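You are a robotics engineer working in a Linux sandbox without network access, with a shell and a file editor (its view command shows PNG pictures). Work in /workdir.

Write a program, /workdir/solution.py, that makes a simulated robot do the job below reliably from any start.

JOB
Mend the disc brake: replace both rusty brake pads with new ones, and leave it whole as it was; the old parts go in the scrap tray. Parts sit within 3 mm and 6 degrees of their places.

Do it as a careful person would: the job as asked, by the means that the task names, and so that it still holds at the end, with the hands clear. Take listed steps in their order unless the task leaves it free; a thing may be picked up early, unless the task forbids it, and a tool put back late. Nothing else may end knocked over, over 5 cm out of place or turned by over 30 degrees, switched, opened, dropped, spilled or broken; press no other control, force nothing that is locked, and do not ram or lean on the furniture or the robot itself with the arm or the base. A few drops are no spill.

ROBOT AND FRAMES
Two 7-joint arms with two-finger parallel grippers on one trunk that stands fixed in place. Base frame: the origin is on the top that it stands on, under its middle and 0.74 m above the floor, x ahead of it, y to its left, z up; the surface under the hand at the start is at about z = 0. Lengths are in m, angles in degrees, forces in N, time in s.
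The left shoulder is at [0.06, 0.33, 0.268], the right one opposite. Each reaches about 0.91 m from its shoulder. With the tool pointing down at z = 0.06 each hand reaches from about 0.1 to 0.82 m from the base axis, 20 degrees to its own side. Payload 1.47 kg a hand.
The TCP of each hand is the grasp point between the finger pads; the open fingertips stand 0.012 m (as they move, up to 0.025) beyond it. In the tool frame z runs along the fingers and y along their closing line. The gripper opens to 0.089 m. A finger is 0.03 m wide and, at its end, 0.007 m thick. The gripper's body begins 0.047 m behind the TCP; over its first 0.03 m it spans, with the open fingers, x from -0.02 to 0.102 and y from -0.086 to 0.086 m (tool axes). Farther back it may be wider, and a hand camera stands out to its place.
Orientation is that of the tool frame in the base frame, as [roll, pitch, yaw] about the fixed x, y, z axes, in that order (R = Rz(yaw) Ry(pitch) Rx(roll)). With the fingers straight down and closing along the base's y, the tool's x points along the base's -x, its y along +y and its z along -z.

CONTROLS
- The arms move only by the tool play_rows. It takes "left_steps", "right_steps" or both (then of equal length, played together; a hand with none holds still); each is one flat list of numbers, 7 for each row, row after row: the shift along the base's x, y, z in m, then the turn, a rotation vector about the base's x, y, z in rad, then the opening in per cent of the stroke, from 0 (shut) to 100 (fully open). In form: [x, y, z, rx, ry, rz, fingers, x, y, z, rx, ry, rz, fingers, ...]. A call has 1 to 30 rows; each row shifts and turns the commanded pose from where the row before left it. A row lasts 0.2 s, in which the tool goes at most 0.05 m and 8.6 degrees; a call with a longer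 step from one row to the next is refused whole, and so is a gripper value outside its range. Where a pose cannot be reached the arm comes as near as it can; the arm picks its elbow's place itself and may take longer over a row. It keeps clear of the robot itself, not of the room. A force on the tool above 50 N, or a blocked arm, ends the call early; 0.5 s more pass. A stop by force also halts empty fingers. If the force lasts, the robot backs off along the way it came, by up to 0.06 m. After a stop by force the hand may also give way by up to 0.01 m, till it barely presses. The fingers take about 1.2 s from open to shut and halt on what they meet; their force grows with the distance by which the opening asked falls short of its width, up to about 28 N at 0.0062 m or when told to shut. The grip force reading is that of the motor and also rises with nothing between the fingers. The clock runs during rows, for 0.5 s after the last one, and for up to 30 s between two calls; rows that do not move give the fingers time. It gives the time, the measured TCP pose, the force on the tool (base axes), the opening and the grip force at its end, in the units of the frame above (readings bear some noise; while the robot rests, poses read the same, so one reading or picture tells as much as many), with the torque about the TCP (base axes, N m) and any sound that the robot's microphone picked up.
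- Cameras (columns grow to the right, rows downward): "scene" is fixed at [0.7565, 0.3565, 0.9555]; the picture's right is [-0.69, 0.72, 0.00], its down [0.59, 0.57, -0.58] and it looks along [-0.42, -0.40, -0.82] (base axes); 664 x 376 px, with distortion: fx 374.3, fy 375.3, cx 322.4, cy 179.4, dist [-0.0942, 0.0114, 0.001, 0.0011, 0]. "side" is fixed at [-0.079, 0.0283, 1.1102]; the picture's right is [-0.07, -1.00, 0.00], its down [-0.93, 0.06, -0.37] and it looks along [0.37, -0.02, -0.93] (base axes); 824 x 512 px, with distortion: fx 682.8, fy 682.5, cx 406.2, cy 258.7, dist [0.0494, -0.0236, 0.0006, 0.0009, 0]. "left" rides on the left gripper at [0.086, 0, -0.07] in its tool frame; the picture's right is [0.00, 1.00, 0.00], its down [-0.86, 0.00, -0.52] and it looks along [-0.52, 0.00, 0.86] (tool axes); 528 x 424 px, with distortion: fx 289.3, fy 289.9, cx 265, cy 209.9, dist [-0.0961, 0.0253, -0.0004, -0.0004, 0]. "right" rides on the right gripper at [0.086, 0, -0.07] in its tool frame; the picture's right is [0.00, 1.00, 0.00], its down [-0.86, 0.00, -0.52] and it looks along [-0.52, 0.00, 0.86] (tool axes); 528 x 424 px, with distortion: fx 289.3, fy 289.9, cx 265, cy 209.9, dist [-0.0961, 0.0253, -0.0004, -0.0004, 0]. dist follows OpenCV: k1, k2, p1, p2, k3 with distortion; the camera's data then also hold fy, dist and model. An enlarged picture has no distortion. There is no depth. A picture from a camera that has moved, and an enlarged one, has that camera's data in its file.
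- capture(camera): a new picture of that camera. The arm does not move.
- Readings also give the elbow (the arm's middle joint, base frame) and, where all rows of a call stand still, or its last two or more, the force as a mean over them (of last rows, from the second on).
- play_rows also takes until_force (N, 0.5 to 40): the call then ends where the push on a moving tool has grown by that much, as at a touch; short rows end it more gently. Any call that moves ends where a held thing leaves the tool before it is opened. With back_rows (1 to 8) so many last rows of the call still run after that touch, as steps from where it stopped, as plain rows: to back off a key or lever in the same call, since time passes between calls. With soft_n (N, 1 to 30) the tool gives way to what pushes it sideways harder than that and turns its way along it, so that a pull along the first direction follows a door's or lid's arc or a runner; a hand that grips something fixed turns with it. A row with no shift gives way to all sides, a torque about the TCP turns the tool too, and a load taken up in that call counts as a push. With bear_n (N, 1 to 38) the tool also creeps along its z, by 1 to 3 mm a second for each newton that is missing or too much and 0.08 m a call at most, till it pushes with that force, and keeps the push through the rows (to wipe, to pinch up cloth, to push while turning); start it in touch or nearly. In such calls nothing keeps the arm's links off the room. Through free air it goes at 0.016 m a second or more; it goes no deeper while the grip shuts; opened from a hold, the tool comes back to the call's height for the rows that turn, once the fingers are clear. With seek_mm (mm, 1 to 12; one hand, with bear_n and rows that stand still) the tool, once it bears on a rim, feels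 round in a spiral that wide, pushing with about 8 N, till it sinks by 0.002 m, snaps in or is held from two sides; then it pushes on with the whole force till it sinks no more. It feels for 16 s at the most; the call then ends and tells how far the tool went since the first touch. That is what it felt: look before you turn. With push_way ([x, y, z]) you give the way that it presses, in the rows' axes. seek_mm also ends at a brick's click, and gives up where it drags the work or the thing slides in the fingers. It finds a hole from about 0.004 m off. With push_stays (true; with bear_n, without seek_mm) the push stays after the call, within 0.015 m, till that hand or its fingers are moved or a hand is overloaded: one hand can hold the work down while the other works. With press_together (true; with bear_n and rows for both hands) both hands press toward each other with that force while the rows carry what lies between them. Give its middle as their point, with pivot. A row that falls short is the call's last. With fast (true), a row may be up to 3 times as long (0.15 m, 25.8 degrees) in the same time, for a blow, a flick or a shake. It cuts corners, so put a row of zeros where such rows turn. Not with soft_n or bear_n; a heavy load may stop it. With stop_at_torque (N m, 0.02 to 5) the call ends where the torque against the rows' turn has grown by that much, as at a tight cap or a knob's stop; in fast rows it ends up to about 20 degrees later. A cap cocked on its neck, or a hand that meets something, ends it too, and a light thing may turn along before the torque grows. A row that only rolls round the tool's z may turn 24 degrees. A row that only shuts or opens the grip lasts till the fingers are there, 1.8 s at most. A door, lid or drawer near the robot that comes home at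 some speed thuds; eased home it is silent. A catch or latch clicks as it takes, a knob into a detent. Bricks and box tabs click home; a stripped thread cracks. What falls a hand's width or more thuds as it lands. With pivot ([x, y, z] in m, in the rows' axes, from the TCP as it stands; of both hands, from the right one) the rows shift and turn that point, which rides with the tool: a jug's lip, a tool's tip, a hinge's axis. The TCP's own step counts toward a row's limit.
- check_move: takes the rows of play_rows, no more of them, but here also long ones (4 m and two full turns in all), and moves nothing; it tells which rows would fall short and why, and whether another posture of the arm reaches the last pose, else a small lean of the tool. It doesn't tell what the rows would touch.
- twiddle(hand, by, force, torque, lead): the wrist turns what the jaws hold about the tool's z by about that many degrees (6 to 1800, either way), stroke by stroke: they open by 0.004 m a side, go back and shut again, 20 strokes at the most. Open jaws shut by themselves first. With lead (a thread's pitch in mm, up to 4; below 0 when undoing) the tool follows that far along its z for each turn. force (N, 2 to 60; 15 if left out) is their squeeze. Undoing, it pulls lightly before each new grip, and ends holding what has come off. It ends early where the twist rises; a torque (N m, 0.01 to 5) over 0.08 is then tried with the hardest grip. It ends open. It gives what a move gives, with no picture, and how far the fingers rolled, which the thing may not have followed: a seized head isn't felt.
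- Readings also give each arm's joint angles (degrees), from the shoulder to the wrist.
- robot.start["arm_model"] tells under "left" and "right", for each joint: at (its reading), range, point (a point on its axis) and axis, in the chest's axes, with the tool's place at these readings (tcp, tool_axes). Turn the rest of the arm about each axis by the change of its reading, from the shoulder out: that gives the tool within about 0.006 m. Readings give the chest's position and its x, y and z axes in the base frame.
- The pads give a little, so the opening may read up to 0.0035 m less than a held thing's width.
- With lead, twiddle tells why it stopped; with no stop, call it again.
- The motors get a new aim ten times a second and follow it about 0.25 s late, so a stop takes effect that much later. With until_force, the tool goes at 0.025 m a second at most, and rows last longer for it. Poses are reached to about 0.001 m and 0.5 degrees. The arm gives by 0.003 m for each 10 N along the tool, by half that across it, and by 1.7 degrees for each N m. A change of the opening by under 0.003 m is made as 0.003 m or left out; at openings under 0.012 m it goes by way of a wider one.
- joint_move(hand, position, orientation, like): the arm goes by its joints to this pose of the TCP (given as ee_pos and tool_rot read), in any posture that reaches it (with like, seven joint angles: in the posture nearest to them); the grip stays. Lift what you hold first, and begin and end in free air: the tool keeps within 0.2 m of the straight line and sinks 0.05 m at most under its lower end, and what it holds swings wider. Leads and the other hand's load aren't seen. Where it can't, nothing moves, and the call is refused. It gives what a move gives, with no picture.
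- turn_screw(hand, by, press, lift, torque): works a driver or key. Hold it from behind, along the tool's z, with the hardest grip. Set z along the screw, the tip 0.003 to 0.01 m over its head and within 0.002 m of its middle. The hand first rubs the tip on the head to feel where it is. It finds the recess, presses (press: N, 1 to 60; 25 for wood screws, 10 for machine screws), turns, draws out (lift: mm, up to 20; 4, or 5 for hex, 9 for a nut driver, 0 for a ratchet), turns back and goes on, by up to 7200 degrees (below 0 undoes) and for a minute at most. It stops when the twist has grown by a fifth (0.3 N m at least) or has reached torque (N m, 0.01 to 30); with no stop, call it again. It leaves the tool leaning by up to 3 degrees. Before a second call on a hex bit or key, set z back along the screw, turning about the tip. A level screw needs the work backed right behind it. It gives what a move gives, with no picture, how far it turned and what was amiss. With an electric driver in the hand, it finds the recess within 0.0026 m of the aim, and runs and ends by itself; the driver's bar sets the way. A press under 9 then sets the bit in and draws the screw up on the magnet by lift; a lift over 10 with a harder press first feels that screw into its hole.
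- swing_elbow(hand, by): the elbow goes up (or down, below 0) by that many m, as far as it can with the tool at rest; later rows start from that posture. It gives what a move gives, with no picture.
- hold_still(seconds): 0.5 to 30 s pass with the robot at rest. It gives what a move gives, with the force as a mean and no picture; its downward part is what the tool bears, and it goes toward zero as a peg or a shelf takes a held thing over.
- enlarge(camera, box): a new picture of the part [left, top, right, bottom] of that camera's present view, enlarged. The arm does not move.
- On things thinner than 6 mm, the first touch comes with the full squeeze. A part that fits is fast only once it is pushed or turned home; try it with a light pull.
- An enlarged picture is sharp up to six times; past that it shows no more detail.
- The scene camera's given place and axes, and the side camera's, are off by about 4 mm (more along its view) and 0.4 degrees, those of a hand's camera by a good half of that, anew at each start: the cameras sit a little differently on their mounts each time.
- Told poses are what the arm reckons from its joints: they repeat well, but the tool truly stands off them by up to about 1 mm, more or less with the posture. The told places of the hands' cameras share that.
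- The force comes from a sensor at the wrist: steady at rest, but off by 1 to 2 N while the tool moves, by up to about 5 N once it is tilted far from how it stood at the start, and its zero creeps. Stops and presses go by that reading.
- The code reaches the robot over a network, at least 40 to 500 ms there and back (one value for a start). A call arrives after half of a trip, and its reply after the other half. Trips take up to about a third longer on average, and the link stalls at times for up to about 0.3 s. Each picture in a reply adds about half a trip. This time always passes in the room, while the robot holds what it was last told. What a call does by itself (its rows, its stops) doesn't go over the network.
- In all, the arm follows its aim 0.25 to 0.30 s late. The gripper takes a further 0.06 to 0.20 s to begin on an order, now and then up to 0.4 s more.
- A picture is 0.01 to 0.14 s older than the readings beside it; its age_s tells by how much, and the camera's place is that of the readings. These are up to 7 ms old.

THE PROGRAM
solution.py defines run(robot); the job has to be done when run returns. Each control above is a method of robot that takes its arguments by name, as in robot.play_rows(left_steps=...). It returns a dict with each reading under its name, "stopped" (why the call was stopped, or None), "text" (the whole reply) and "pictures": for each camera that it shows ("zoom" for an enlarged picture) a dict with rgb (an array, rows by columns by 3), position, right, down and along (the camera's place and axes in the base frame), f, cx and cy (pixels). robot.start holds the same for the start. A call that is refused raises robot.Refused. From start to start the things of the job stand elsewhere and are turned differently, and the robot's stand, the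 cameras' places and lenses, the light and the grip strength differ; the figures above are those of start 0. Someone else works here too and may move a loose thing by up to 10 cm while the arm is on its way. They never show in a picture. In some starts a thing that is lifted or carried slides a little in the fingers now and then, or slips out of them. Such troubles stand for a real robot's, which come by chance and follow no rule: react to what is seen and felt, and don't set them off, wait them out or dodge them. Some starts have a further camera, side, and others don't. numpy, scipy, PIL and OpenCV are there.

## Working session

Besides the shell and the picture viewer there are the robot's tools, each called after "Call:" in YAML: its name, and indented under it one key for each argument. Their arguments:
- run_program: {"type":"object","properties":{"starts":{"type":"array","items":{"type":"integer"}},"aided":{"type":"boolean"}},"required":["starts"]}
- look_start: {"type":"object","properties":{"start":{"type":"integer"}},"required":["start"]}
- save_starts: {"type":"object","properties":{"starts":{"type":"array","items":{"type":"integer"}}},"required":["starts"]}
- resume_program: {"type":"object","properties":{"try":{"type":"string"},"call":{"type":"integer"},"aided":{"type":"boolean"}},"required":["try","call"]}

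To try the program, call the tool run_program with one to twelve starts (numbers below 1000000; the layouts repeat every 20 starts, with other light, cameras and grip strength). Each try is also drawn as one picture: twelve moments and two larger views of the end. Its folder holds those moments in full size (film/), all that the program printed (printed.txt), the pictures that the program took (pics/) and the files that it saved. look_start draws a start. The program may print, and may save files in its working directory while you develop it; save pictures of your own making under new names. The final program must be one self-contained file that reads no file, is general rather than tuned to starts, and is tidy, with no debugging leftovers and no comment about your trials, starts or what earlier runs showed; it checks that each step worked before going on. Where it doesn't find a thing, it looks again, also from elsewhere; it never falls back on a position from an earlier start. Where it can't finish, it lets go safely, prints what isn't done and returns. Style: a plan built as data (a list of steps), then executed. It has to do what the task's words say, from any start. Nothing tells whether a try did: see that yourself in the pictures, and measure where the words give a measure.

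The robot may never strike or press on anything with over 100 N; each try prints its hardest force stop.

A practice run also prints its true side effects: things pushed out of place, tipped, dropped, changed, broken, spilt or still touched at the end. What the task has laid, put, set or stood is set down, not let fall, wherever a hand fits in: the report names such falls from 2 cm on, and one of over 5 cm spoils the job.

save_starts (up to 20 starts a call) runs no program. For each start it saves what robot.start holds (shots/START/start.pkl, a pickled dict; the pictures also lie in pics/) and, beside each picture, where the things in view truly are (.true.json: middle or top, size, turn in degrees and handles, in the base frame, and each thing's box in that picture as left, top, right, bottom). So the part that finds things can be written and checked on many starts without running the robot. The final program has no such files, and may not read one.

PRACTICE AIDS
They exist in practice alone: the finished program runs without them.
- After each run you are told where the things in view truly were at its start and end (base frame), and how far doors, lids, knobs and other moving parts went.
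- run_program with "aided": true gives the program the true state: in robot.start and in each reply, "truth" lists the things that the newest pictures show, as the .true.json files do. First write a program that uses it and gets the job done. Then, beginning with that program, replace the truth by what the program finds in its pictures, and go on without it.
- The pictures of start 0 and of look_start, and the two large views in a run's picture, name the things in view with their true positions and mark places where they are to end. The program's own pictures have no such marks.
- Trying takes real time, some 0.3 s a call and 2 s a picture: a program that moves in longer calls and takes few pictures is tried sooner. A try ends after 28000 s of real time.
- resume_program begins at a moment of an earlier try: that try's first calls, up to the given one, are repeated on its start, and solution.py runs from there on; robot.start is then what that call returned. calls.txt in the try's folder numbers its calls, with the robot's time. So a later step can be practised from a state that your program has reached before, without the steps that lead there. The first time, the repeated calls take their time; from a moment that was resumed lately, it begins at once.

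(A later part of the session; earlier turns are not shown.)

```bash
cd /workdir && cat src/40_hands.py src/60_plan.py
```

```text
# ---------------------------------------------------------------- the hands

WRIST = (0, 0, -0.247)
LOWEST_PASSAGE = 0.135
APPROACH = pose((0, 0, -0.04))
ASIDES = ((0.03, -0.13), (-0.12, 0), (0.03, 0.13), (0.12, 0), (0, 0))
SLANTS = (20, 140, 260, 80, 320, 200)


def hand_points(opening):
    """Points over the fingers, the gripper's body, its camera and the wrist, in the tool's frame."""
    inner, tip, across = opening / 2, fingertips(opening), np.linspace(-0.015, 0.015, 5)
    rounds = [np.insert(circle(0.05, 12), 2, z, 1) for z in np.arange(-0.09, -0.3, -0.03)]
    return np.concatenate([
        grid([-0.011, 0, 0.011], np.outer([-1, 1], inner + np.array([0, 0.0035, 0.007])), [tip]),
        grid(across, np.outer([-1, 1], inner + np.array([0, 0.004, 0.008])), [tip - 0.005, tip - 0.014]),
        grid(across, [-inner - 0.012, inner + 0.012], [tip - 0.025]),
        grid([-0.015, 0.015], [-inner - 0.025, inner + 0.025], [tip - 0.045]),
        grid([-0.02, 0.02], np.linspace(-1, 1, 7) * (0.05 + 0.4 * opening), [-0.047, -0.07]),
        grid([0.05, 0.075, 0.102], [-0.025, 0, 0.025], [-0.047, -0.07, -0.1]), *rounds])


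def way_between(start, end, stride, spin=None, sweep=8):
    """The tool's poses along a straight way, on which it turns about the vertical by `spin` degrees."""
    spin = wrap(tool_yaw(end) - tool_yaw(start)) if spin is None else spin
    lean = Rotation.from_matrix((inv(pose(yaw=spin) @ start) @ end)[:3, :3]).as_rotvec()
    count = 1 + int(max(gap_between(start, end) / stride, (abs(spin) + np.degrees(np.linalg.norm(lean))) / sweep))
    turn, shift = shifted(start, *-start[:3, 3]), (end - start)[:3, 3]
    return [pose(start[:3, 3] + shift * part, spin * part) @ turn @ twist((0, 0, 0, *lean * part))
            for part in np.linspace(0, 1, count + 1)]


def rows_along(way):
    return [(*(after - before)[:3, 3], *Rotation.from_matrix((after @ inv(before))[:3, :3]).as_rotvec())
            for before, after in zip(way, way[1:])]


class Trouble(Exception):
    """A step did not work out; it may be tried again."""


class NotFound(Trouble):
    """A thing was looked for from all the lookouts in vain."""


@dataclass
class Load:
    """The part that a hand holds, its grip on it, and where the part sits in the tool's frame."""
    part: Part
    grip: Grip
    placement: np.ndarray


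class Hand:
    """One arm with its gripper and its camera."""

    def __init__(self, robot, side, seen):
        self.robot, self.side, self.seen = robot, side, seen
        self.outward = 1 if side == "left" else -1
        self.readings = robot.start
        self.shoulder = np.add(robot.start["chest position"], robot.start["arm_model"][side]["point"][0])
        self.opening, self.stopped = 100, None
        self.load, self.left_at = None, None
        self.lens, self.shift, self.gain = None, np.zeros(3), np.ones(3)
        self.rest = tool_at((0.28, 0.46 * self.outward, 0.42), 50 * self.outward, 10)
        self.lookouts = [tool_at((x, y * self.outward, z), yaw * self.outward, pitch) for x, y, z, yaw, pitch in (
            (0.32, 0.22, 0.4, 0, 20), (0.36, 0.36, 0.36, 20, 20), (0.33, 0.04, 0.36, 0, 15),
            (0.36, 0.25, 0.36, 90, 20), (0.3, 0.2, 0.36, 0, 35), (0.5, 0.2, 0.38, 0, 20),
            (0.5, -0.05, 0.38, 0, 20), (0.3, -0.12, 0.36, 0, 20))]

    @property
    def tool(self):
        roll, pitch, yaw = self.readings[f"{self.side}_tool_rot"]
        return pose(self.readings[f"{self.side}_ee_pos"], yaw, pitch, roll)

    @property
    def width(self):
        return self.readings[f"{self.side}_gripper_width"]

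    @property
    def force(self):
        return np.array(self.readings[f"{self.side}_force"], float)

    @property
    def joints(self):
        return self.readings[f"{self.side}_joint angles"]

    @property
    def held(self):
        return self.tool @ self.load.placement

    def holding_at(self, placement):
        """The tool's pose that brings the load to a placement."""
        return placement @ inv(self.load.placement)

    def points(self):
        """Points over the hand and its load, in the tool's frame."""
        load = [carry(self.load.placement, self.load.part.points)] if self.load else []
        return np.concatenate([hand_points(self.width), *load])

    # -- moving

    def steps(self, rows):
        return {f"{self.side}_steps": [float(value) for row in rows for value in (*row, self.opening)]}

    def play(self, rows, **options):
        """Plays the rows and tells whether they all ran. Raises Trouble if the load got lost."""
        for first in range(0, len(rows), 30):
            before = self.tool
            self.readings = self.robot.play_rows(**self.steps(rows[first:first + 30]), **options)
            stopped = self.stopped = self.readings["stopped"]
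            if self.load and stopped:
                self.readings = self.robot.hold_still(seconds=0.5)
            if self.load and self.width < 0.6 * self.load.grip.width:
                log("LOST", self.load.part.name, par(self.held), stopped)  #DBG
                part, last = self.load.part, (self.tool if stopped else before) @ self.load.placement
                self.load, self.left_at = None, carry(last, part.points.mean(0))
                raise Trouble(f"{part.name} slipped out of the fingers")
            if stopped:
                return False
        return True

    def rows_to(self, target, stride, spin=None):
        return rows_along(way_between(self.tool, target, stride, spin))

    def move(self, target, stride=0.04, spin=None, slack=0.015):
        """Goes to a pose along a way that should be free."""
        if not self.play(self.rows_to(target, stride, spin)):
            raise Trouble(f"the {self.side} arm was stopped: {self.stopped}")
        if gap_between(self.tool, target) > slack or angle_between(self.tool, target) > 5:
            log("short", par(target), par(self.tool), self.joints)  #DBG
            if self.joints[3] < 15:
                self.bend_elbow()
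            raise Trouble(f"the {self.side} arm fell short of its aim")

    def settle(self, target):
        """Goes to a nearby pose and takes up what is left over."""
        for _ in range(3):
            self.move(target, 0.02)
            if gap_between(self.tool, target) < 0.0005 and angle_between(self.tool, target) < 0.3:
                return

    def feel(self, target, force, stride=0.005):
        """Goes slowly to a pose; False if a touch ended the move before."""
        return self.play(self.rows_to(target, stride), until_force=force)

    def bearing(self, tool):
        return heading(carry(tool, WRIST) - self.shoulder)

    def wound(self, tool, least=-5):
        """How far the last joint stands from its one end, in degrees, with the tool at a pose."""
        return wrap(self.outward * (tool_yaw(tool) - self.bearing(tool)), least)

    def route(self, target):
        """The legs, as (pose, spin), up, across and down to a pose: no higher than need be, and turning the way
        that the wrist allows."""
        winding = self.wound(target) - self.wound(self.tool, self.joints[6])
        spin = self.bearing(target) - self.bearing(self.tool) + self.outward * winding
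        if gap_between(self.tool, target) < 0.03 and angle_between(self.tool, target) + abs(spin) < 20:
            return [(target, spin)]
        floor = LOWEST_PASSAGE if BRAKE in self.seen else 0.23
        for height in np.arange(0.165, 0.37, 0.02):
            start, end = (shifted(tool, z=max(0, height - tool[2, 3])) for tool in (self.tool, target))
            points = np.concatenate([carry(tool, self.points()) for tool in way_between(start, end, 0.015, spin)])
            if points[:, 2].min() > floor and clearance(self.seen, points) > 0.02:
                break
        rise, sink = gap_between(self.tool, start) > 0.003, gap_between(end, target) > 0.003
        return [(start, 0)] * int(rise) + ([(end, spin), (target, 0)] if sink else [(target, spin)])

    def travel(self, target):
        for tool, spin in self.route(target):
            self.move(tool, spin=spin, slack=0.015 if tool is target else 0.04)

    def move_by_joints(self, target, like):
        angles = Rotation.from_matrix(target[:3, :3]).as_euler("xyz", degrees=True)
        with suppress(self.robot.Refused):
            self.readings = self.robot.joint_move(hand=self.side, position=target[:3, 3].tolist(),
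                                                  orientation=angles.tolist(), like=list(like))
        log("by joints", par(self.tool), self.joints)  #DBG

    def bend_elbow(self):
        """Rows cannot bring an arm back that is stretched straight."""
        back = 0.06 * unit((self.shoulder - carry(self.tool, WRIST))[:2])
        self.move_by_joints(shifted(self.tool, *back, 0.01), np.add(self.joints, (0, -25, 0, 50, 0, -20, 0)).tolist())

    def unwind(self):
        """The arm's posture drifts as it goes to and fro; this takes it back, high over the bench."""
        if max(abs(self.joints[2]), abs(self.joints[4]), -self.joints[1]) > 70:
            log("unwind", self.joints)  #DBG
            with suppress(Trouble):
                self.travel(self.lookouts[0])
            self.move_by_joints(self.lookouts[0], self.robot.start[f"{self.side}_joint angles"])

    def awkward(self, tool):
        """Whether the wrist would be too near the shoulder, or too far from it, for the arm to work well."""
        offset = carry(tool, WRIST) - self.shoulder
        return np.linalg.norm(offset[:2]) < 0.16 or not 0.22 < np.linalg.norm(offset) < 0.69

    def reaches(self, target):
        if self.awkward(target):
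            return False
        way = [self.tool]
        for tool, spin in self.route(target):
            way += way_between(way[-1], tool, 0.1, spin, 30)[1:]
        return "every row is in reach" in self.robot.check_move(**self.steps(rows_along(way)[:30]))["text"]

    # -- gripping

    def open(self, width=STROKE):
        self.load, self.opening = None, 100 * min(1, width / STROKE)
        self.play([np.zeros(6)])

    def let_go(self):
        """Opens the fingers a little and rises clear."""
        self.left_at = carry(self.held, self.load.part.points.mean(0))
        self.open(self.load.grip.width + self.load.grip.play)
        self.move(shifted(self.tool, z=0.045), 0.015)

    def pick(self, part, placement, grip):
        """Feels its way round a part from nearby and grips it."""
        target, opening = placement @ grip.tool, min(STROKE, grip.width + grip.play)
        self.open(opening)
        self.settle(target @ APPROACH)
        if not self.feel(target @ pose((0, 0, grip.deeper)), 5, 0.003):
            log("touched", par(inv(target) @ self.tool))  #DBG
            if (inv(target) @ self.tool)[2, 3] < -0.002:
                self.move(target @ APPROACH, 0.01)
                raise Trouble(f"the fingers met something on their way to {part.name}")
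            self.move(self.tool @ pose((0, 0, fingertips(opening) - fingertips(grip.width) - 0.0003)))
        elif not grip.deeper:
            self.settle(target)
        self.open(0)
        if abs(self.width - grip.width) > 0.003:
            log("gripped width", self.width)  #DBG
            self.open(self.width + 0.005)
            self.move(target @ APPROACH, 0.01)
            raise Trouble(f"the fingers did not get hold of {part.name}")
        self.load = Load(part, grip, inv(self.tool) @ placement)

    # -- looking

    def picture(self, point=None, zoom=1):
        if zoom == 1:
            return self.robot.capture(camera=self.side)["pictures"][self.side]
        half = self.lens.size / zoom / 2
        middle = np.clip(self.lens.project(carry(inv(self.tool), point)), half, self.lens.size - half)
        box = [int(value) for value in (*(middle - half), *(middle + half))]
        return self.robot.enlarge(camera=self.side, box=box)["pictures"]["zoom"]

    def look(self, point=None, zoom=1):
        return View(self.picture(point, zoom), self.shift, self.gain)

    def look_from(self, vantage, point=None, zoom=1):
        if not self.load:
            self.unwind()
        self.travel(vantage)
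        if not self.load and self.opening < 100:
            self.open()
        return self.look(point, zoom)

    def calibrate(self):
        """Learns the camera's shift from its own open fingers and its colour cast from the grey bench."""
        self.open()
        pictures = []
        for lookout in self.lookouts:
            self.travel(lookout)
            pictures.append(self.picture())
            self.shift, support = camera_shift(pictures[-2:])
            log("calibration", self.side, self.shift * 1e3, support)  #DBG
            if support > 0.8:
                grey = np.median(pictures[0]["rgb"][:250].reshape(-1, 3), 0)
                self.lens, self.gain = View(on_tool(pictures[0])), grey.mean() / grey
                return
        raise Trouble(f"the {self.side} camera does not show its own fingers clearly")

    def overhead(self, point, aside=(0, 0)):
        """The tool's pose, high above everything, with its camera over a point or `aside` of it."""
        aside = np.multiply((*aside, 0), 1 - 2 * point[2])
        at = carry(pose((point[0], point[1], 0), heading(np.subtract(point, self.shoulder))), aside)
        return pose(at, heading(at - self.shoulder) + 40 * self.outward) @ tool_at((0.05, 0, 0.31), pitch=22)

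    def aslant(self, point, turn):
        """The tool's pose, high above everything, with its camera looking at a point from one side."""
        yaw = heading(np.subtract(point, self.shoulder)) + turn * self.outward
        return pose((point[0], point[1], 0), yaw) @ tool_at((0.6 * point[2] - 0.125, 0, 0.31))

    def close_look(self, thing, place):
        vantage = pose(place[:3, 3] * [1, 1, 0], heading(place[:3, 0])) @ thing.vantage
        while clearance(self.seen, carry(vantage, self.points())) < 0.015 and vantage[2, 3] < 0.35:
            vantage = shifted(vantage, z=0.02)
        return vantage

    def sightings(self, thing):
        """Likely places of a thing, from one lookout after another."""
        for lookout in filter(self.reaches, self.lookouts):
            for place in thing.find(self.look_from(lookout), lookout[:3, 3], 0.4, 0.18)[:2]:
                if self.reaches(self.close_look(thing, place)):
                    yield place

    def glimpses(self, part):
        """Spots on the bench or on the caliper where a part may lie, first of all near where it was left."""
        first = [] if self.left_at is None else [self.overhead(self.left_at)]
        for lookout in filter(self.reaches, first + self.lookouts):
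            view, spots = self.look_from(lookout), []
            for place in part.glimpse.find(view, lookout[:3, 3], 0.4, 0.18, 40):
                low = carry(place, part.glimpse.pattern.anchor)
                high = low + (view.origin - low) * (0.18 - low[2]) / (view.origin[2] - low[2])
                on_caliper = np.all(np.abs(carry(inv(self.seen[BRAKE]), high)[:2]) < (0.05, 0.085))
                spots.append(high if on_caliper and part is not PIN else low)
            yield from sorted(spots, key=lambda spot: np.linalg.norm((spot - view.origin)[:2]))

    def locate(self, thing):
        """Brings the hand to its close look at a thing; returns the thing's placement and that view."""
        for place in chain([self.seen[thing]] if thing in self.seen else [], self.sightings(thing)):
            for _ in range(3):
                view = self.look_from(self.close_look(thing, place), carry(place, thing.aim), thing.zoom)
                found = thing.find(view, place[:3, 3], 0.15)
                if not found:
                    break
                before, place = place, found[0]
                self.seen[thing] = place
                if gap_between(before, place) < 0.02 and angle_between(before, place) < 15:
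                    return place, view
        raise NotFound(f"{thing.name} was not found")

    def find_fallen(self, part, wanted):
        """Looks for a part wherever it may have fallen, till views from several sides show one that is wanted."""
        tried = []
        for spot in self.glimpses(part):
            if any(np.linalg.norm(spot - other) < part.reach for other in tried):
                continue
            tried.append(spot)
            for vantages in ([self.overhead(spot, aside) for aside in ASIDES],
                             [self.aslant(spot, turn) for turn in SLANTS]):
                vantages = islice(filter(self.reaches, vantages), 3)
                views = [self.look_from(vantage, spot, part.zoom) for vantage in vantages]
                log("   spot", spot, len(views))  #DBG
                for placement in part.find(views, spot) if len(views) > 1 else ():
                    if wanted(placement):
                        return placement, views
        raise NotFound(f"{part.name} was not found")

# ---------------------------------------------------------------- the plan

@dataclass
class Step:
    """One item of the plan. `take`, `do` and `check` are each a method of Job followed by its arguments.

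    `take` is skipped while the hand still holds the part; the step counts as done once `check` says so.
    If a `vital` step fails, the later ones cannot be done.
    """
    what: str
    hand: str
    do: tuple
    take: tuple = ()
    check: tuple = ()
    vital: bool = True


def pin_step(verb, side, goal, least, most):
    """A pin slides in the fingers while it binds, so it is gripped afresh and measured for each stretch."""
    return Step(f"{verb} the {side} pin", "right", take=(Job.take_pin, side), do=(Job.slide_pin, side, goal),
                check=(Job.pin_stands_out, side, least, most))


def draw_back(side):
    """The pin ends clear of both pads, with its tip still resting in the caliper's wall."""
    return [pin_step("loosen", side, 0.028, 0.018, 1),
            pin_step("free", side, PIN_FREE, PIN_BINDS, 1),
            pin_step("park", side, 0.0675, 0.0662, 0.0695)]


def put_back(side):
    return [pin_step("start", side, 0.028, -1, 0.04),
            pin_step("advance", side, 0.005, -1, 0.013),
            Step(f"press the {side} pin home", "right", (Job.press_pin, side),
                 check=(Job.pin_stands_out, side, -1, 0.0005), vital=False)]


def clear(hand):
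    return Step(f"clear the {hand} hand", hand, (Job.stand_back,))


PLAN = [
    Step("look round on the left", "left", (Job.look_round, RACKED_PAD)),
    clear("left"),
    Step("look round on the right", "right", (Job.look_round, BRAKE, TRAY)),
    *draw_back("right"),
    *draw_back("left"),
    Step("scrap the near rusty pad", "right",
         take=(Job.take_rusty_pad, "near"), do=(Job.lay_pad, -0.03), check=(Job.tray_holds_more,), vital=False),
    Step("scrap the far rusty pad", "right",
         take=(Job.take_rusty_pad, "far"), do=(Job.lay_pad, -0.086), check=(Job.tray_holds_more,), vital=False),
    clear("right"),
    Step("fit the first new pad", "left", take=(Job.take_new_pad,), do=(Job.seat_pad,), check=(Job.brake_holds, 1)),
    Step("fit the second new pad", "left", take=(Job.take_new_pad,), do=(Job.seat_pad,), check=(Job.brake_holds, 2)),
    clear("left"),
    *put_back("left"),
    *put_back("right"),
    clear("right"),
]
ATTEMPTS = 10


def carry_out(job, step):
    """Tries a step till its check passes; False if it never does."""
    hand = getattr(job, step.hand)

    def call(method, *arguments):
        try:
            outcome = method(job, hand, *arguments)
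            return outcome is None or outcome
        except (Trouble, hand.robot.Refused) as trouble:
            print(f"{step.what}: {trouble}")
            return False

    for _ in range(ATTEMPTS):
        mark(job, step)  #DBG
        worked = (hand.load or not step.take or call(*step.take)) and call(*step.do)
        if not hand.load and (call(*step.check) if step.check else worked):
            hand.left_at = None
            job.failed_grips.clear()
            return True
    return False


def run(robot):
    robot = Spy(robot)  #DBG
    job, undone = Job(robot), []
    first = restore(job)  #DBG
    for index, step in enumerate(PLAN):
        if not first <= index <= LAST: continue  #DBG
        if not carry_out(job, step):
            undone.append(step)
            carry_out(job, clear(step.hand))
            if step.vital:
                undone += PLAN[index + 1:]
                break
    print("Not done: " + "; ".join(step.what for step in undone) if undone else "Done.")
```

```bash
cd /workdir && cat src/00_head.py src/10_geometry.py src/20_engine.py src/25_search.py
```

```text
"""Replaces both pads of the disc brake: pins out, rusty pads to the scrap tray, new pads in, pins back."""

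from contextlib import suppress
from dataclasses import dataclass, field
from itertools import chain, islice, product

import cv2
import numpy as np
from numpy.linalg import inv
from scipy.ndimage import map_coordinates
from scipy.spatial.distance import cdist
from scipy.spatial.transform import Rotation


# ---------------------------------------------------------------- geometry

def pose(at=(0, 0, 0), yaw=0, pitch=0, roll=0):
    """A 4 x 4 placement; the angles are in degrees."""
    matrix = np.eye(4)
    matrix[:3, :3] = Rotation.from_euler("xyz", [roll, pitch, yaw], degrees=True).as_matrix()
    matrix[:3, 3] = at
    return matrix


def twist(values):
    """The placement for a shift and a rotation vector."""
    matrix = pose(values[:3])
    matrix[:3, :3] = Rotation.from_rotvec(values[3:]).as_matrix()
    return matrix


def shifted(placement, x=0, y=0, z=0):
    """The placement moved along the base's axes."""
    return pose((x, y, z)) @ placement


def carry(placement, points):
    return np.asarray(points, float) @ placement[:3, :3].T + placement[:3, 3]


def heading(direction):
    return np.degrees(np.arctan2(direction[1], direction[0]))


def wrap(angle, low=-180, period=360):
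    return (angle - low) % period + low


def angle_between(first, second):
    return np.degrees(Rotation.from_matrix(first[:3, :3].T @ second[:3, :3]).magnitude())


def gap_between(first, second):
    return np.linalg.norm(first[:3, 3] - second[:3, 3])


def unit(vectors):
    return vectors / np.linalg.norm(vectors, axis=-1, keepdims=True)


def grid(xs, ys, zs):
    return np.stack(np.meshgrid(xs, ys, zs), -1).reshape(-1, 3).astype(float)


def frame(half_x, half_y, z, spacing=0.015):
    """Points round a level rectangle."""
    xs, ys = (np.linspace(-half, half, round(2 * half / spacing) + 1) for half in (half_x, half_y))
    return np.concatenate([grid(xs, [-half_y, half_y], [z]), grid([-half_x, half_x], ys[1:-1], [z])])


# ---------------------------------------------------------------- pictures and model fitting

class View:
    """A picture and its camera, with the camera's own shift and colour cast taken out."""

    def __init__(self, picture, shift=(0, 0, 0), gain=(1, 1, 1)):
        self.axes = np.array([picture[name] for name in ("right", "down", "along")], float)
        self.origin = np.asarray(picture["position"], float) + np.asarray(shift) @ self.axes
        self.focal = np.array([picture["f"], picture.get("fy", picture["f"])], float)
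        self.centre = np.array([picture["cx"], picture["cy"]], float)
        self.dist = np.asarray(picture.get("dist", np.zeros(5)), float)
        self.rgb = np.asarray(picture["rgb"], np.float32) * np.float32(gain) / 255
        self.size = np.array(self.rgb.shape[1::-1])

    def project(self, points):
        local = (points - self.origin) @ self.axes.T
        depth = np.maximum(local[..., 2], 1e-3)
        x, y = (np.clip(local[..., i] / depth, -1.5, 1.5) for i in (0, 1))
        k1, k2, p1, p2, k3 = self.dist
        r2 = x * x + y * y
        radial = 1 + r2 * (k1 + r2 * (k2 + r2 * k3))
        bent = np.stack([x * radial + 2 * p1 * x * y + p2 * (r2 + 2 * x * x),
                         y * radial + 2 * p2 * x * y + p1 * (r2 + 2 * y * y)], -1)
        return bent * self.focal + self.centre

    def shows(self, pixels):
        return np.all((pixels > 2) & (pixels < self.size - 3), -1)


def sample(image, pixels):
    return map_coordinates(image, [pixels[..., 1], pixels[..., 0]], order=1, mode="nearest")


@dataclass
class Edges:
    """Points along a model's edges. `cue` turns a view into an image in which the body is the higher side."""
    at: np.ndarray
    along: np.ndarray
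    out: np.ndarray
    cue: callable
    faces: np.ndarray = None

    def seen_from(self, eye):
        """Which points count from this eye: the outline if their two faces are known, else all."""
        if self.faces is None:
            return np.ones(len(self.at), bool)
        facing = np.einsum("nkj,nj->nk", self.faces, unit(eye - self.at)) > 0
        return facing[:, 0] != facing[:, 1]

    def placed(self, placement):
        turn = placement[:3, :3].T
        faces = None if self.faces is None else self.faces @ turn
        return Edges(carry(placement, self.at), self.along @ turn, self.out @ turn, self.cue, faces)

    def where(self, keep):
        keep = keep(*self.at.T)
        faces = None if self.faces is None else self.faces[keep]
        return Edges(self.at[keep], self.along[keep], self.out[keep], self.cue, faces)


def lines(segments, cue, spacing=0.002):
    """Edges from segments (start, end, outward direction) or (start, end, face normal, face normal)."""
    rows = []
    for start, end, *normals in segments:
        start, end = np.array(start, float), np.array(end, float)
        count = max(1, round(np.linalg.norm(end - start) / spacing))
        rows += [(start + (end - start) * (i + 0.5) / count, unit(end - start), np.sum(normals, 0), normals)
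                 for i in range(count)]
    at, along, out, faces = (np.array(column, float) for column in zip(*rows))
    return Edges(at, along, unit(out), cue, faces if faces.shape[1] == 2 else None)


def prism(outline, back, front, cue, spacing=0.002):
    """The edges of an anticlockwise (y, z) outline drawn out along x."""
    sides = [unit(np.array([0, b[1] - a[1], a[0] - b[0]])) for a, b in zip(outline, np.roll(outline, -1, 0))]
    segments = []
    for i, (a, b) in enumerate(zip(outline, np.roll(outline, -1, 0))):
        segments += [((back, *a), (back, *b), sides[i], (-1, 0, 0)),
                     ((front, *a), (front, *b), sides[i], (1, 0, 0))]
        if np.cross(sides[i - 1], sides[i])[0] > 0:
            segments.append(((back, *a), (front, *a), sides[i - 1], sides[i]))
    return lines(segments, cue, spacing)


def circle(radius, count=24):
    angles = np.arange(count) * 2 * np.pi / count
    return radius * np.stack([np.cos(angles), np.sin(angles)], 1)


def ring(radius, x, cue, facing=0):
    """A round edge about the x axis, whose body lies inside it and, if `facing`, behind it."""
    points = circle(radius, count=48)
    return lines([((x, *a), (x, *b), (facing, *unit(a + b))) for a, b in zip(points, np.roll(points, -1, 0))], cue)


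def mirrored(half):
    """A whole anticlockwise outline from its +y half, listed from the bottom up."""
    return np.array(half + [(-y, z) for y, z in reversed(half)], float)


def find_edges(view, edges, placement, reach):
    """Looks across each visible edge point, within `reach` m, for the step that its cue describes.

    Returns the points, their normals in the picture, the pixels found and the number of points tried.
    """
    world = edges.placed(placement)
    pixels = view.project(world.at)
    keep = world.seen_from(view.origin) & view.shows(pixels)
    at, pixels = world.at[keep], pixels[keep]
    tangent = unit(view.project(at + 1e-4 * world.along[keep]) - pixels + 1e-9)
    normal = tangent[:, ::-1] * [1, -1]
    normal *= np.where(np.sum((view.project(at + 1e-4 * world.out[keep]) - pixels) * normal, 1) < 0, -1, 1)[:, None]
    span = max(2.5, reach * view.focal[0] / np.linalg.norm(world.at.mean(0) - view.origin))
    offsets = np.arange(-np.ceil(span) - 2, np.ceil(span) + 2.1, 0.5)
    image = cv2.GaussianBlur(edges.cue(view), (0, 0), 0.7)
    across = pixels[:, None] + offsets[None, :, None] * normal[:, None]
    profile = sum(sample(image, across + slide * tangent[:, None]) for slide in (-1, 0, 1)) / 3
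    drop, offsets = profile[:, :-4] - profile[:, 4:], offsets[2:-2]
    peak = (drop[:, 1:-1] >= drop[:, :-2]) & (drop[:, 1:-1] > drop[:, 2:])
    merit = np.where(peak, drop[:, 1:-1], 0) * np.exp(-0.5 * (offsets[1:-1] / span) ** 2)
    rows, best = np.arange(len(at)), merit.argmax(1) + 1
    low, top, high = (drop[rows, best + i] for i in (-1, 0, 1))
    offset = offsets[best] + 0.25 * (high - low) / np.maximum(2 * top - low - high, 1e-6)
    good = (merit[rows, best - 1] > 0) & (top > 0.035)
    return edges.at[keep][good], normal[good], (pixels + offset[:, None] * normal)[good], len(at)


def fit(model, views, guess, freedom, reaches=(0.006, 0.004, 0.002, 0.001, 0.001)):
    """Moves a model until its edges lie on the pictures' edges.

    `freedom` is how far it may be expected to move from the guess, along (m) and about (degrees) its own
    axes. Returns the placement and the share of the edge points that the pictures bear out.
    """
    scale = np.concatenate([freedom[:3], np.radians(freedom[3:])])
    values, support = np.zeros(6), 0.0
    for reach in reaches:
        found = [(view, *find_edges(view, edges, guess @ twist(values * scale), reach))
                 for view in views for edges in model]
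        tried = sum(entry[4] for entry in found)

        def misses(trial):
            placement = guess @ twist(trial * scale)
            return np.concatenate([np.sum((view.project(carry(placement, at)) - pixels) * normal, 1)
                                   for view, at, normal, pixels, _ in found])

        for _ in range(4):
            miss = misses(values)
            if len(miss) < 12:
                return guess, 0.0
            slope = np.stack([(misses(values + 0.01 * step) - miss) / 0.01 for step in np.eye(6)], 1)
            spread = max(0.6, 1.5 * np.median(np.abs(miss)))
            weight = min(1, 200 / len(miss)) / spread ** 2 / (1 + (miss / spread) ** 2 / 2) ** 2
            values = values - np.linalg.solve(slope.T @ (slope * weight[:, None]) + np.eye(6),
                                              slope.T @ (weight * miss) + values)
        support = np.sum(np.abs(misses(values)) < 1.5) / tried
    return guess @ twist(values * scale), support


def best_fit(model, view, guesses, freedom, enough=0.9):
    """The best fit from any of the guesses, which are tried in turn until one is good enough."""
    best = (None, -1.0)
    for guess in guesses:
        best = max(best, fit(model, [view], guess, freedom), key=lambda entry: entry[1])
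        if best[1] >= enough:
            break
    return best


def ramp(values, low, high):
    return np.clip((values - low) / (high - low), 0, 1)


def hue_mask(view, hue, width, saturation, brightness=0.05):
    h, s, v = cv2.split(cv2.cvtColor(cv2.GaussianBlur(view.rgb, (0, 0), 0.7), cv2.COLOR_RGB2HSV))
    return (ramp(np.abs(wrap(h - hue)), width + 4, width - 4) * ramp(s, saturation - 0.1, saturation + 0.1)
            * ramp(v, brightness, brightness + 0.05))


def red(view):
    return hue_mask(view, -3, 15, 0.3)


def green(view):
    return hue_mask(view, 140, 35, 0.35)


def rusty(view):
    return hue_mask(view, 24, 10, 0.45, 0.1)


def yellow(view):
    return hue_mask(view, 50, 14, 0.45)


def dark(view):
    return ramp(view.rgb.max(2), 0.3, 0.2)


def tray_yellow(view):
    """Yellow, with what may hide the tray (dark fingers, a rusty pad) counted as half."""
    return np.maximum(yellow(view), 0.5 * np.maximum(rusty(view), dark(view)))


def brass(view):
    return hue_mask(view, 47, 15, 0.3)


def contrast(view):
    grey = cv2.GaussianBlur(view.rgb.mean(2), (0, 0), 0.7)
    window = np.ones((3, 3), np.uint8)
    high, low = cv2.dilate(grey, window), cv2.erode(grey, window)
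    return ramp((high - low) / (high + 0.15), 0.05, 0.16)


@dataclass
class Pattern:
    """How a thing looks. Each layer is (mask, weight, points); `anchor` is a point on the first layer's colour."""
    layers: list
    anchor: tuple
    step: float

    def looks(self, views, point):
        """Each view with its masks, blurred to suit the pattern's step at that point."""
        looks = []
        for view in views:
            blur = max(0.7, 0.4 * self.step * view.focal[0] / np.linalg.norm(view.origin - point))
            looks.append((view, {mask: cv2.GaussianBlur(mask(view), (0, 0), blur) for mask, _, _ in self.layers}))
        return looks

    def scores(self, looks, placement, shifts=np.zeros((1, 3))):
        """How well the pictures agree with the placement at each of the shifts: 1 at best, 0 for nothing."""
        total = 0
        for (view, masks), (mask, weight, points) in product(looks, self.layers):
            pixels = view.project(carry(placement, points) + shifts[:, None])
            total = total + weight * np.where(view.shows(pixels), sample(masks[mask], pixels), 0.3).mean(1)
        return total / len(looks)

    def polish(self, looks, placement, axes):
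        """Climbs the score by ever smaller shifts along (0 to 2) and turns about (3 to 5) the base's axes."""
        moves = np.diag([self.step] * 3 + [min(0.15, 20 * self.step)] * 3)[axes]
        score = self.scores(looks, placement)[0]
        for size in (1, 1, 1, 0.5, 0.5, 0.5, 0.25, 0.25, 0.125):
            for move in np.concatenate([moves, -moves]) * size:
                middle = pose(carry(placement, self.anchor))
                trial = middle @ twist(move) @ inv(middle) @ placement
                trial_score = self.scores(looks, trial)[0]
                if trial_score > score:
                    placement, score = trial, trial_score
        return placement, score

    def search(self, views, turns, heights, near, radius, count):
        """The best placements, with their scores, for any of the turns and any of the anchor's heights.

        Given one height, the thing stays level; given more, it is free to settle any way up.
        """
        span = np.arange(-radius, radius, self.step)
        spots = grid(span + near[0], span + near[1], heights)
        looks = self.looks(views, (near[0], near[1], np.mean(heights)))
        votes = 0
        for view, masks in looks:
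            pixels = view.project(spots)
            votes = votes + (view.shows(pixels) & (sample(masks[self.layers[0][0]], pixels) > 0.3))
        spots = spots[votes > len(views) / 2]
        if not len(spots):
            return []
        turns = [shifted(turn, *-carry(turn, self.anchor)) for turn in turns]
        table = np.array([self.scores(looks, turn, spots) for turn in turns])
        found = []
        while len(found) < count and table.max() > 0:
            turn, spot = np.unravel_index(table.argmax(), table.shape)
            axes = [0, 1, 5] if len(heights) == 1 else list(range(6))
            found.append(self.polish(looks, shifted(turns[turn], *spots[spot]), axes))
            table[:, np.linalg.norm(spots - spots[spot], axis=1) < 0.013] = 0
        return sorted(found, key=lambda entry: -entry[1])


def share(view, colour, points):
    """How much of a colour the view has at the points."""
    return sample(colour(view), view.project(points)).mean()
```

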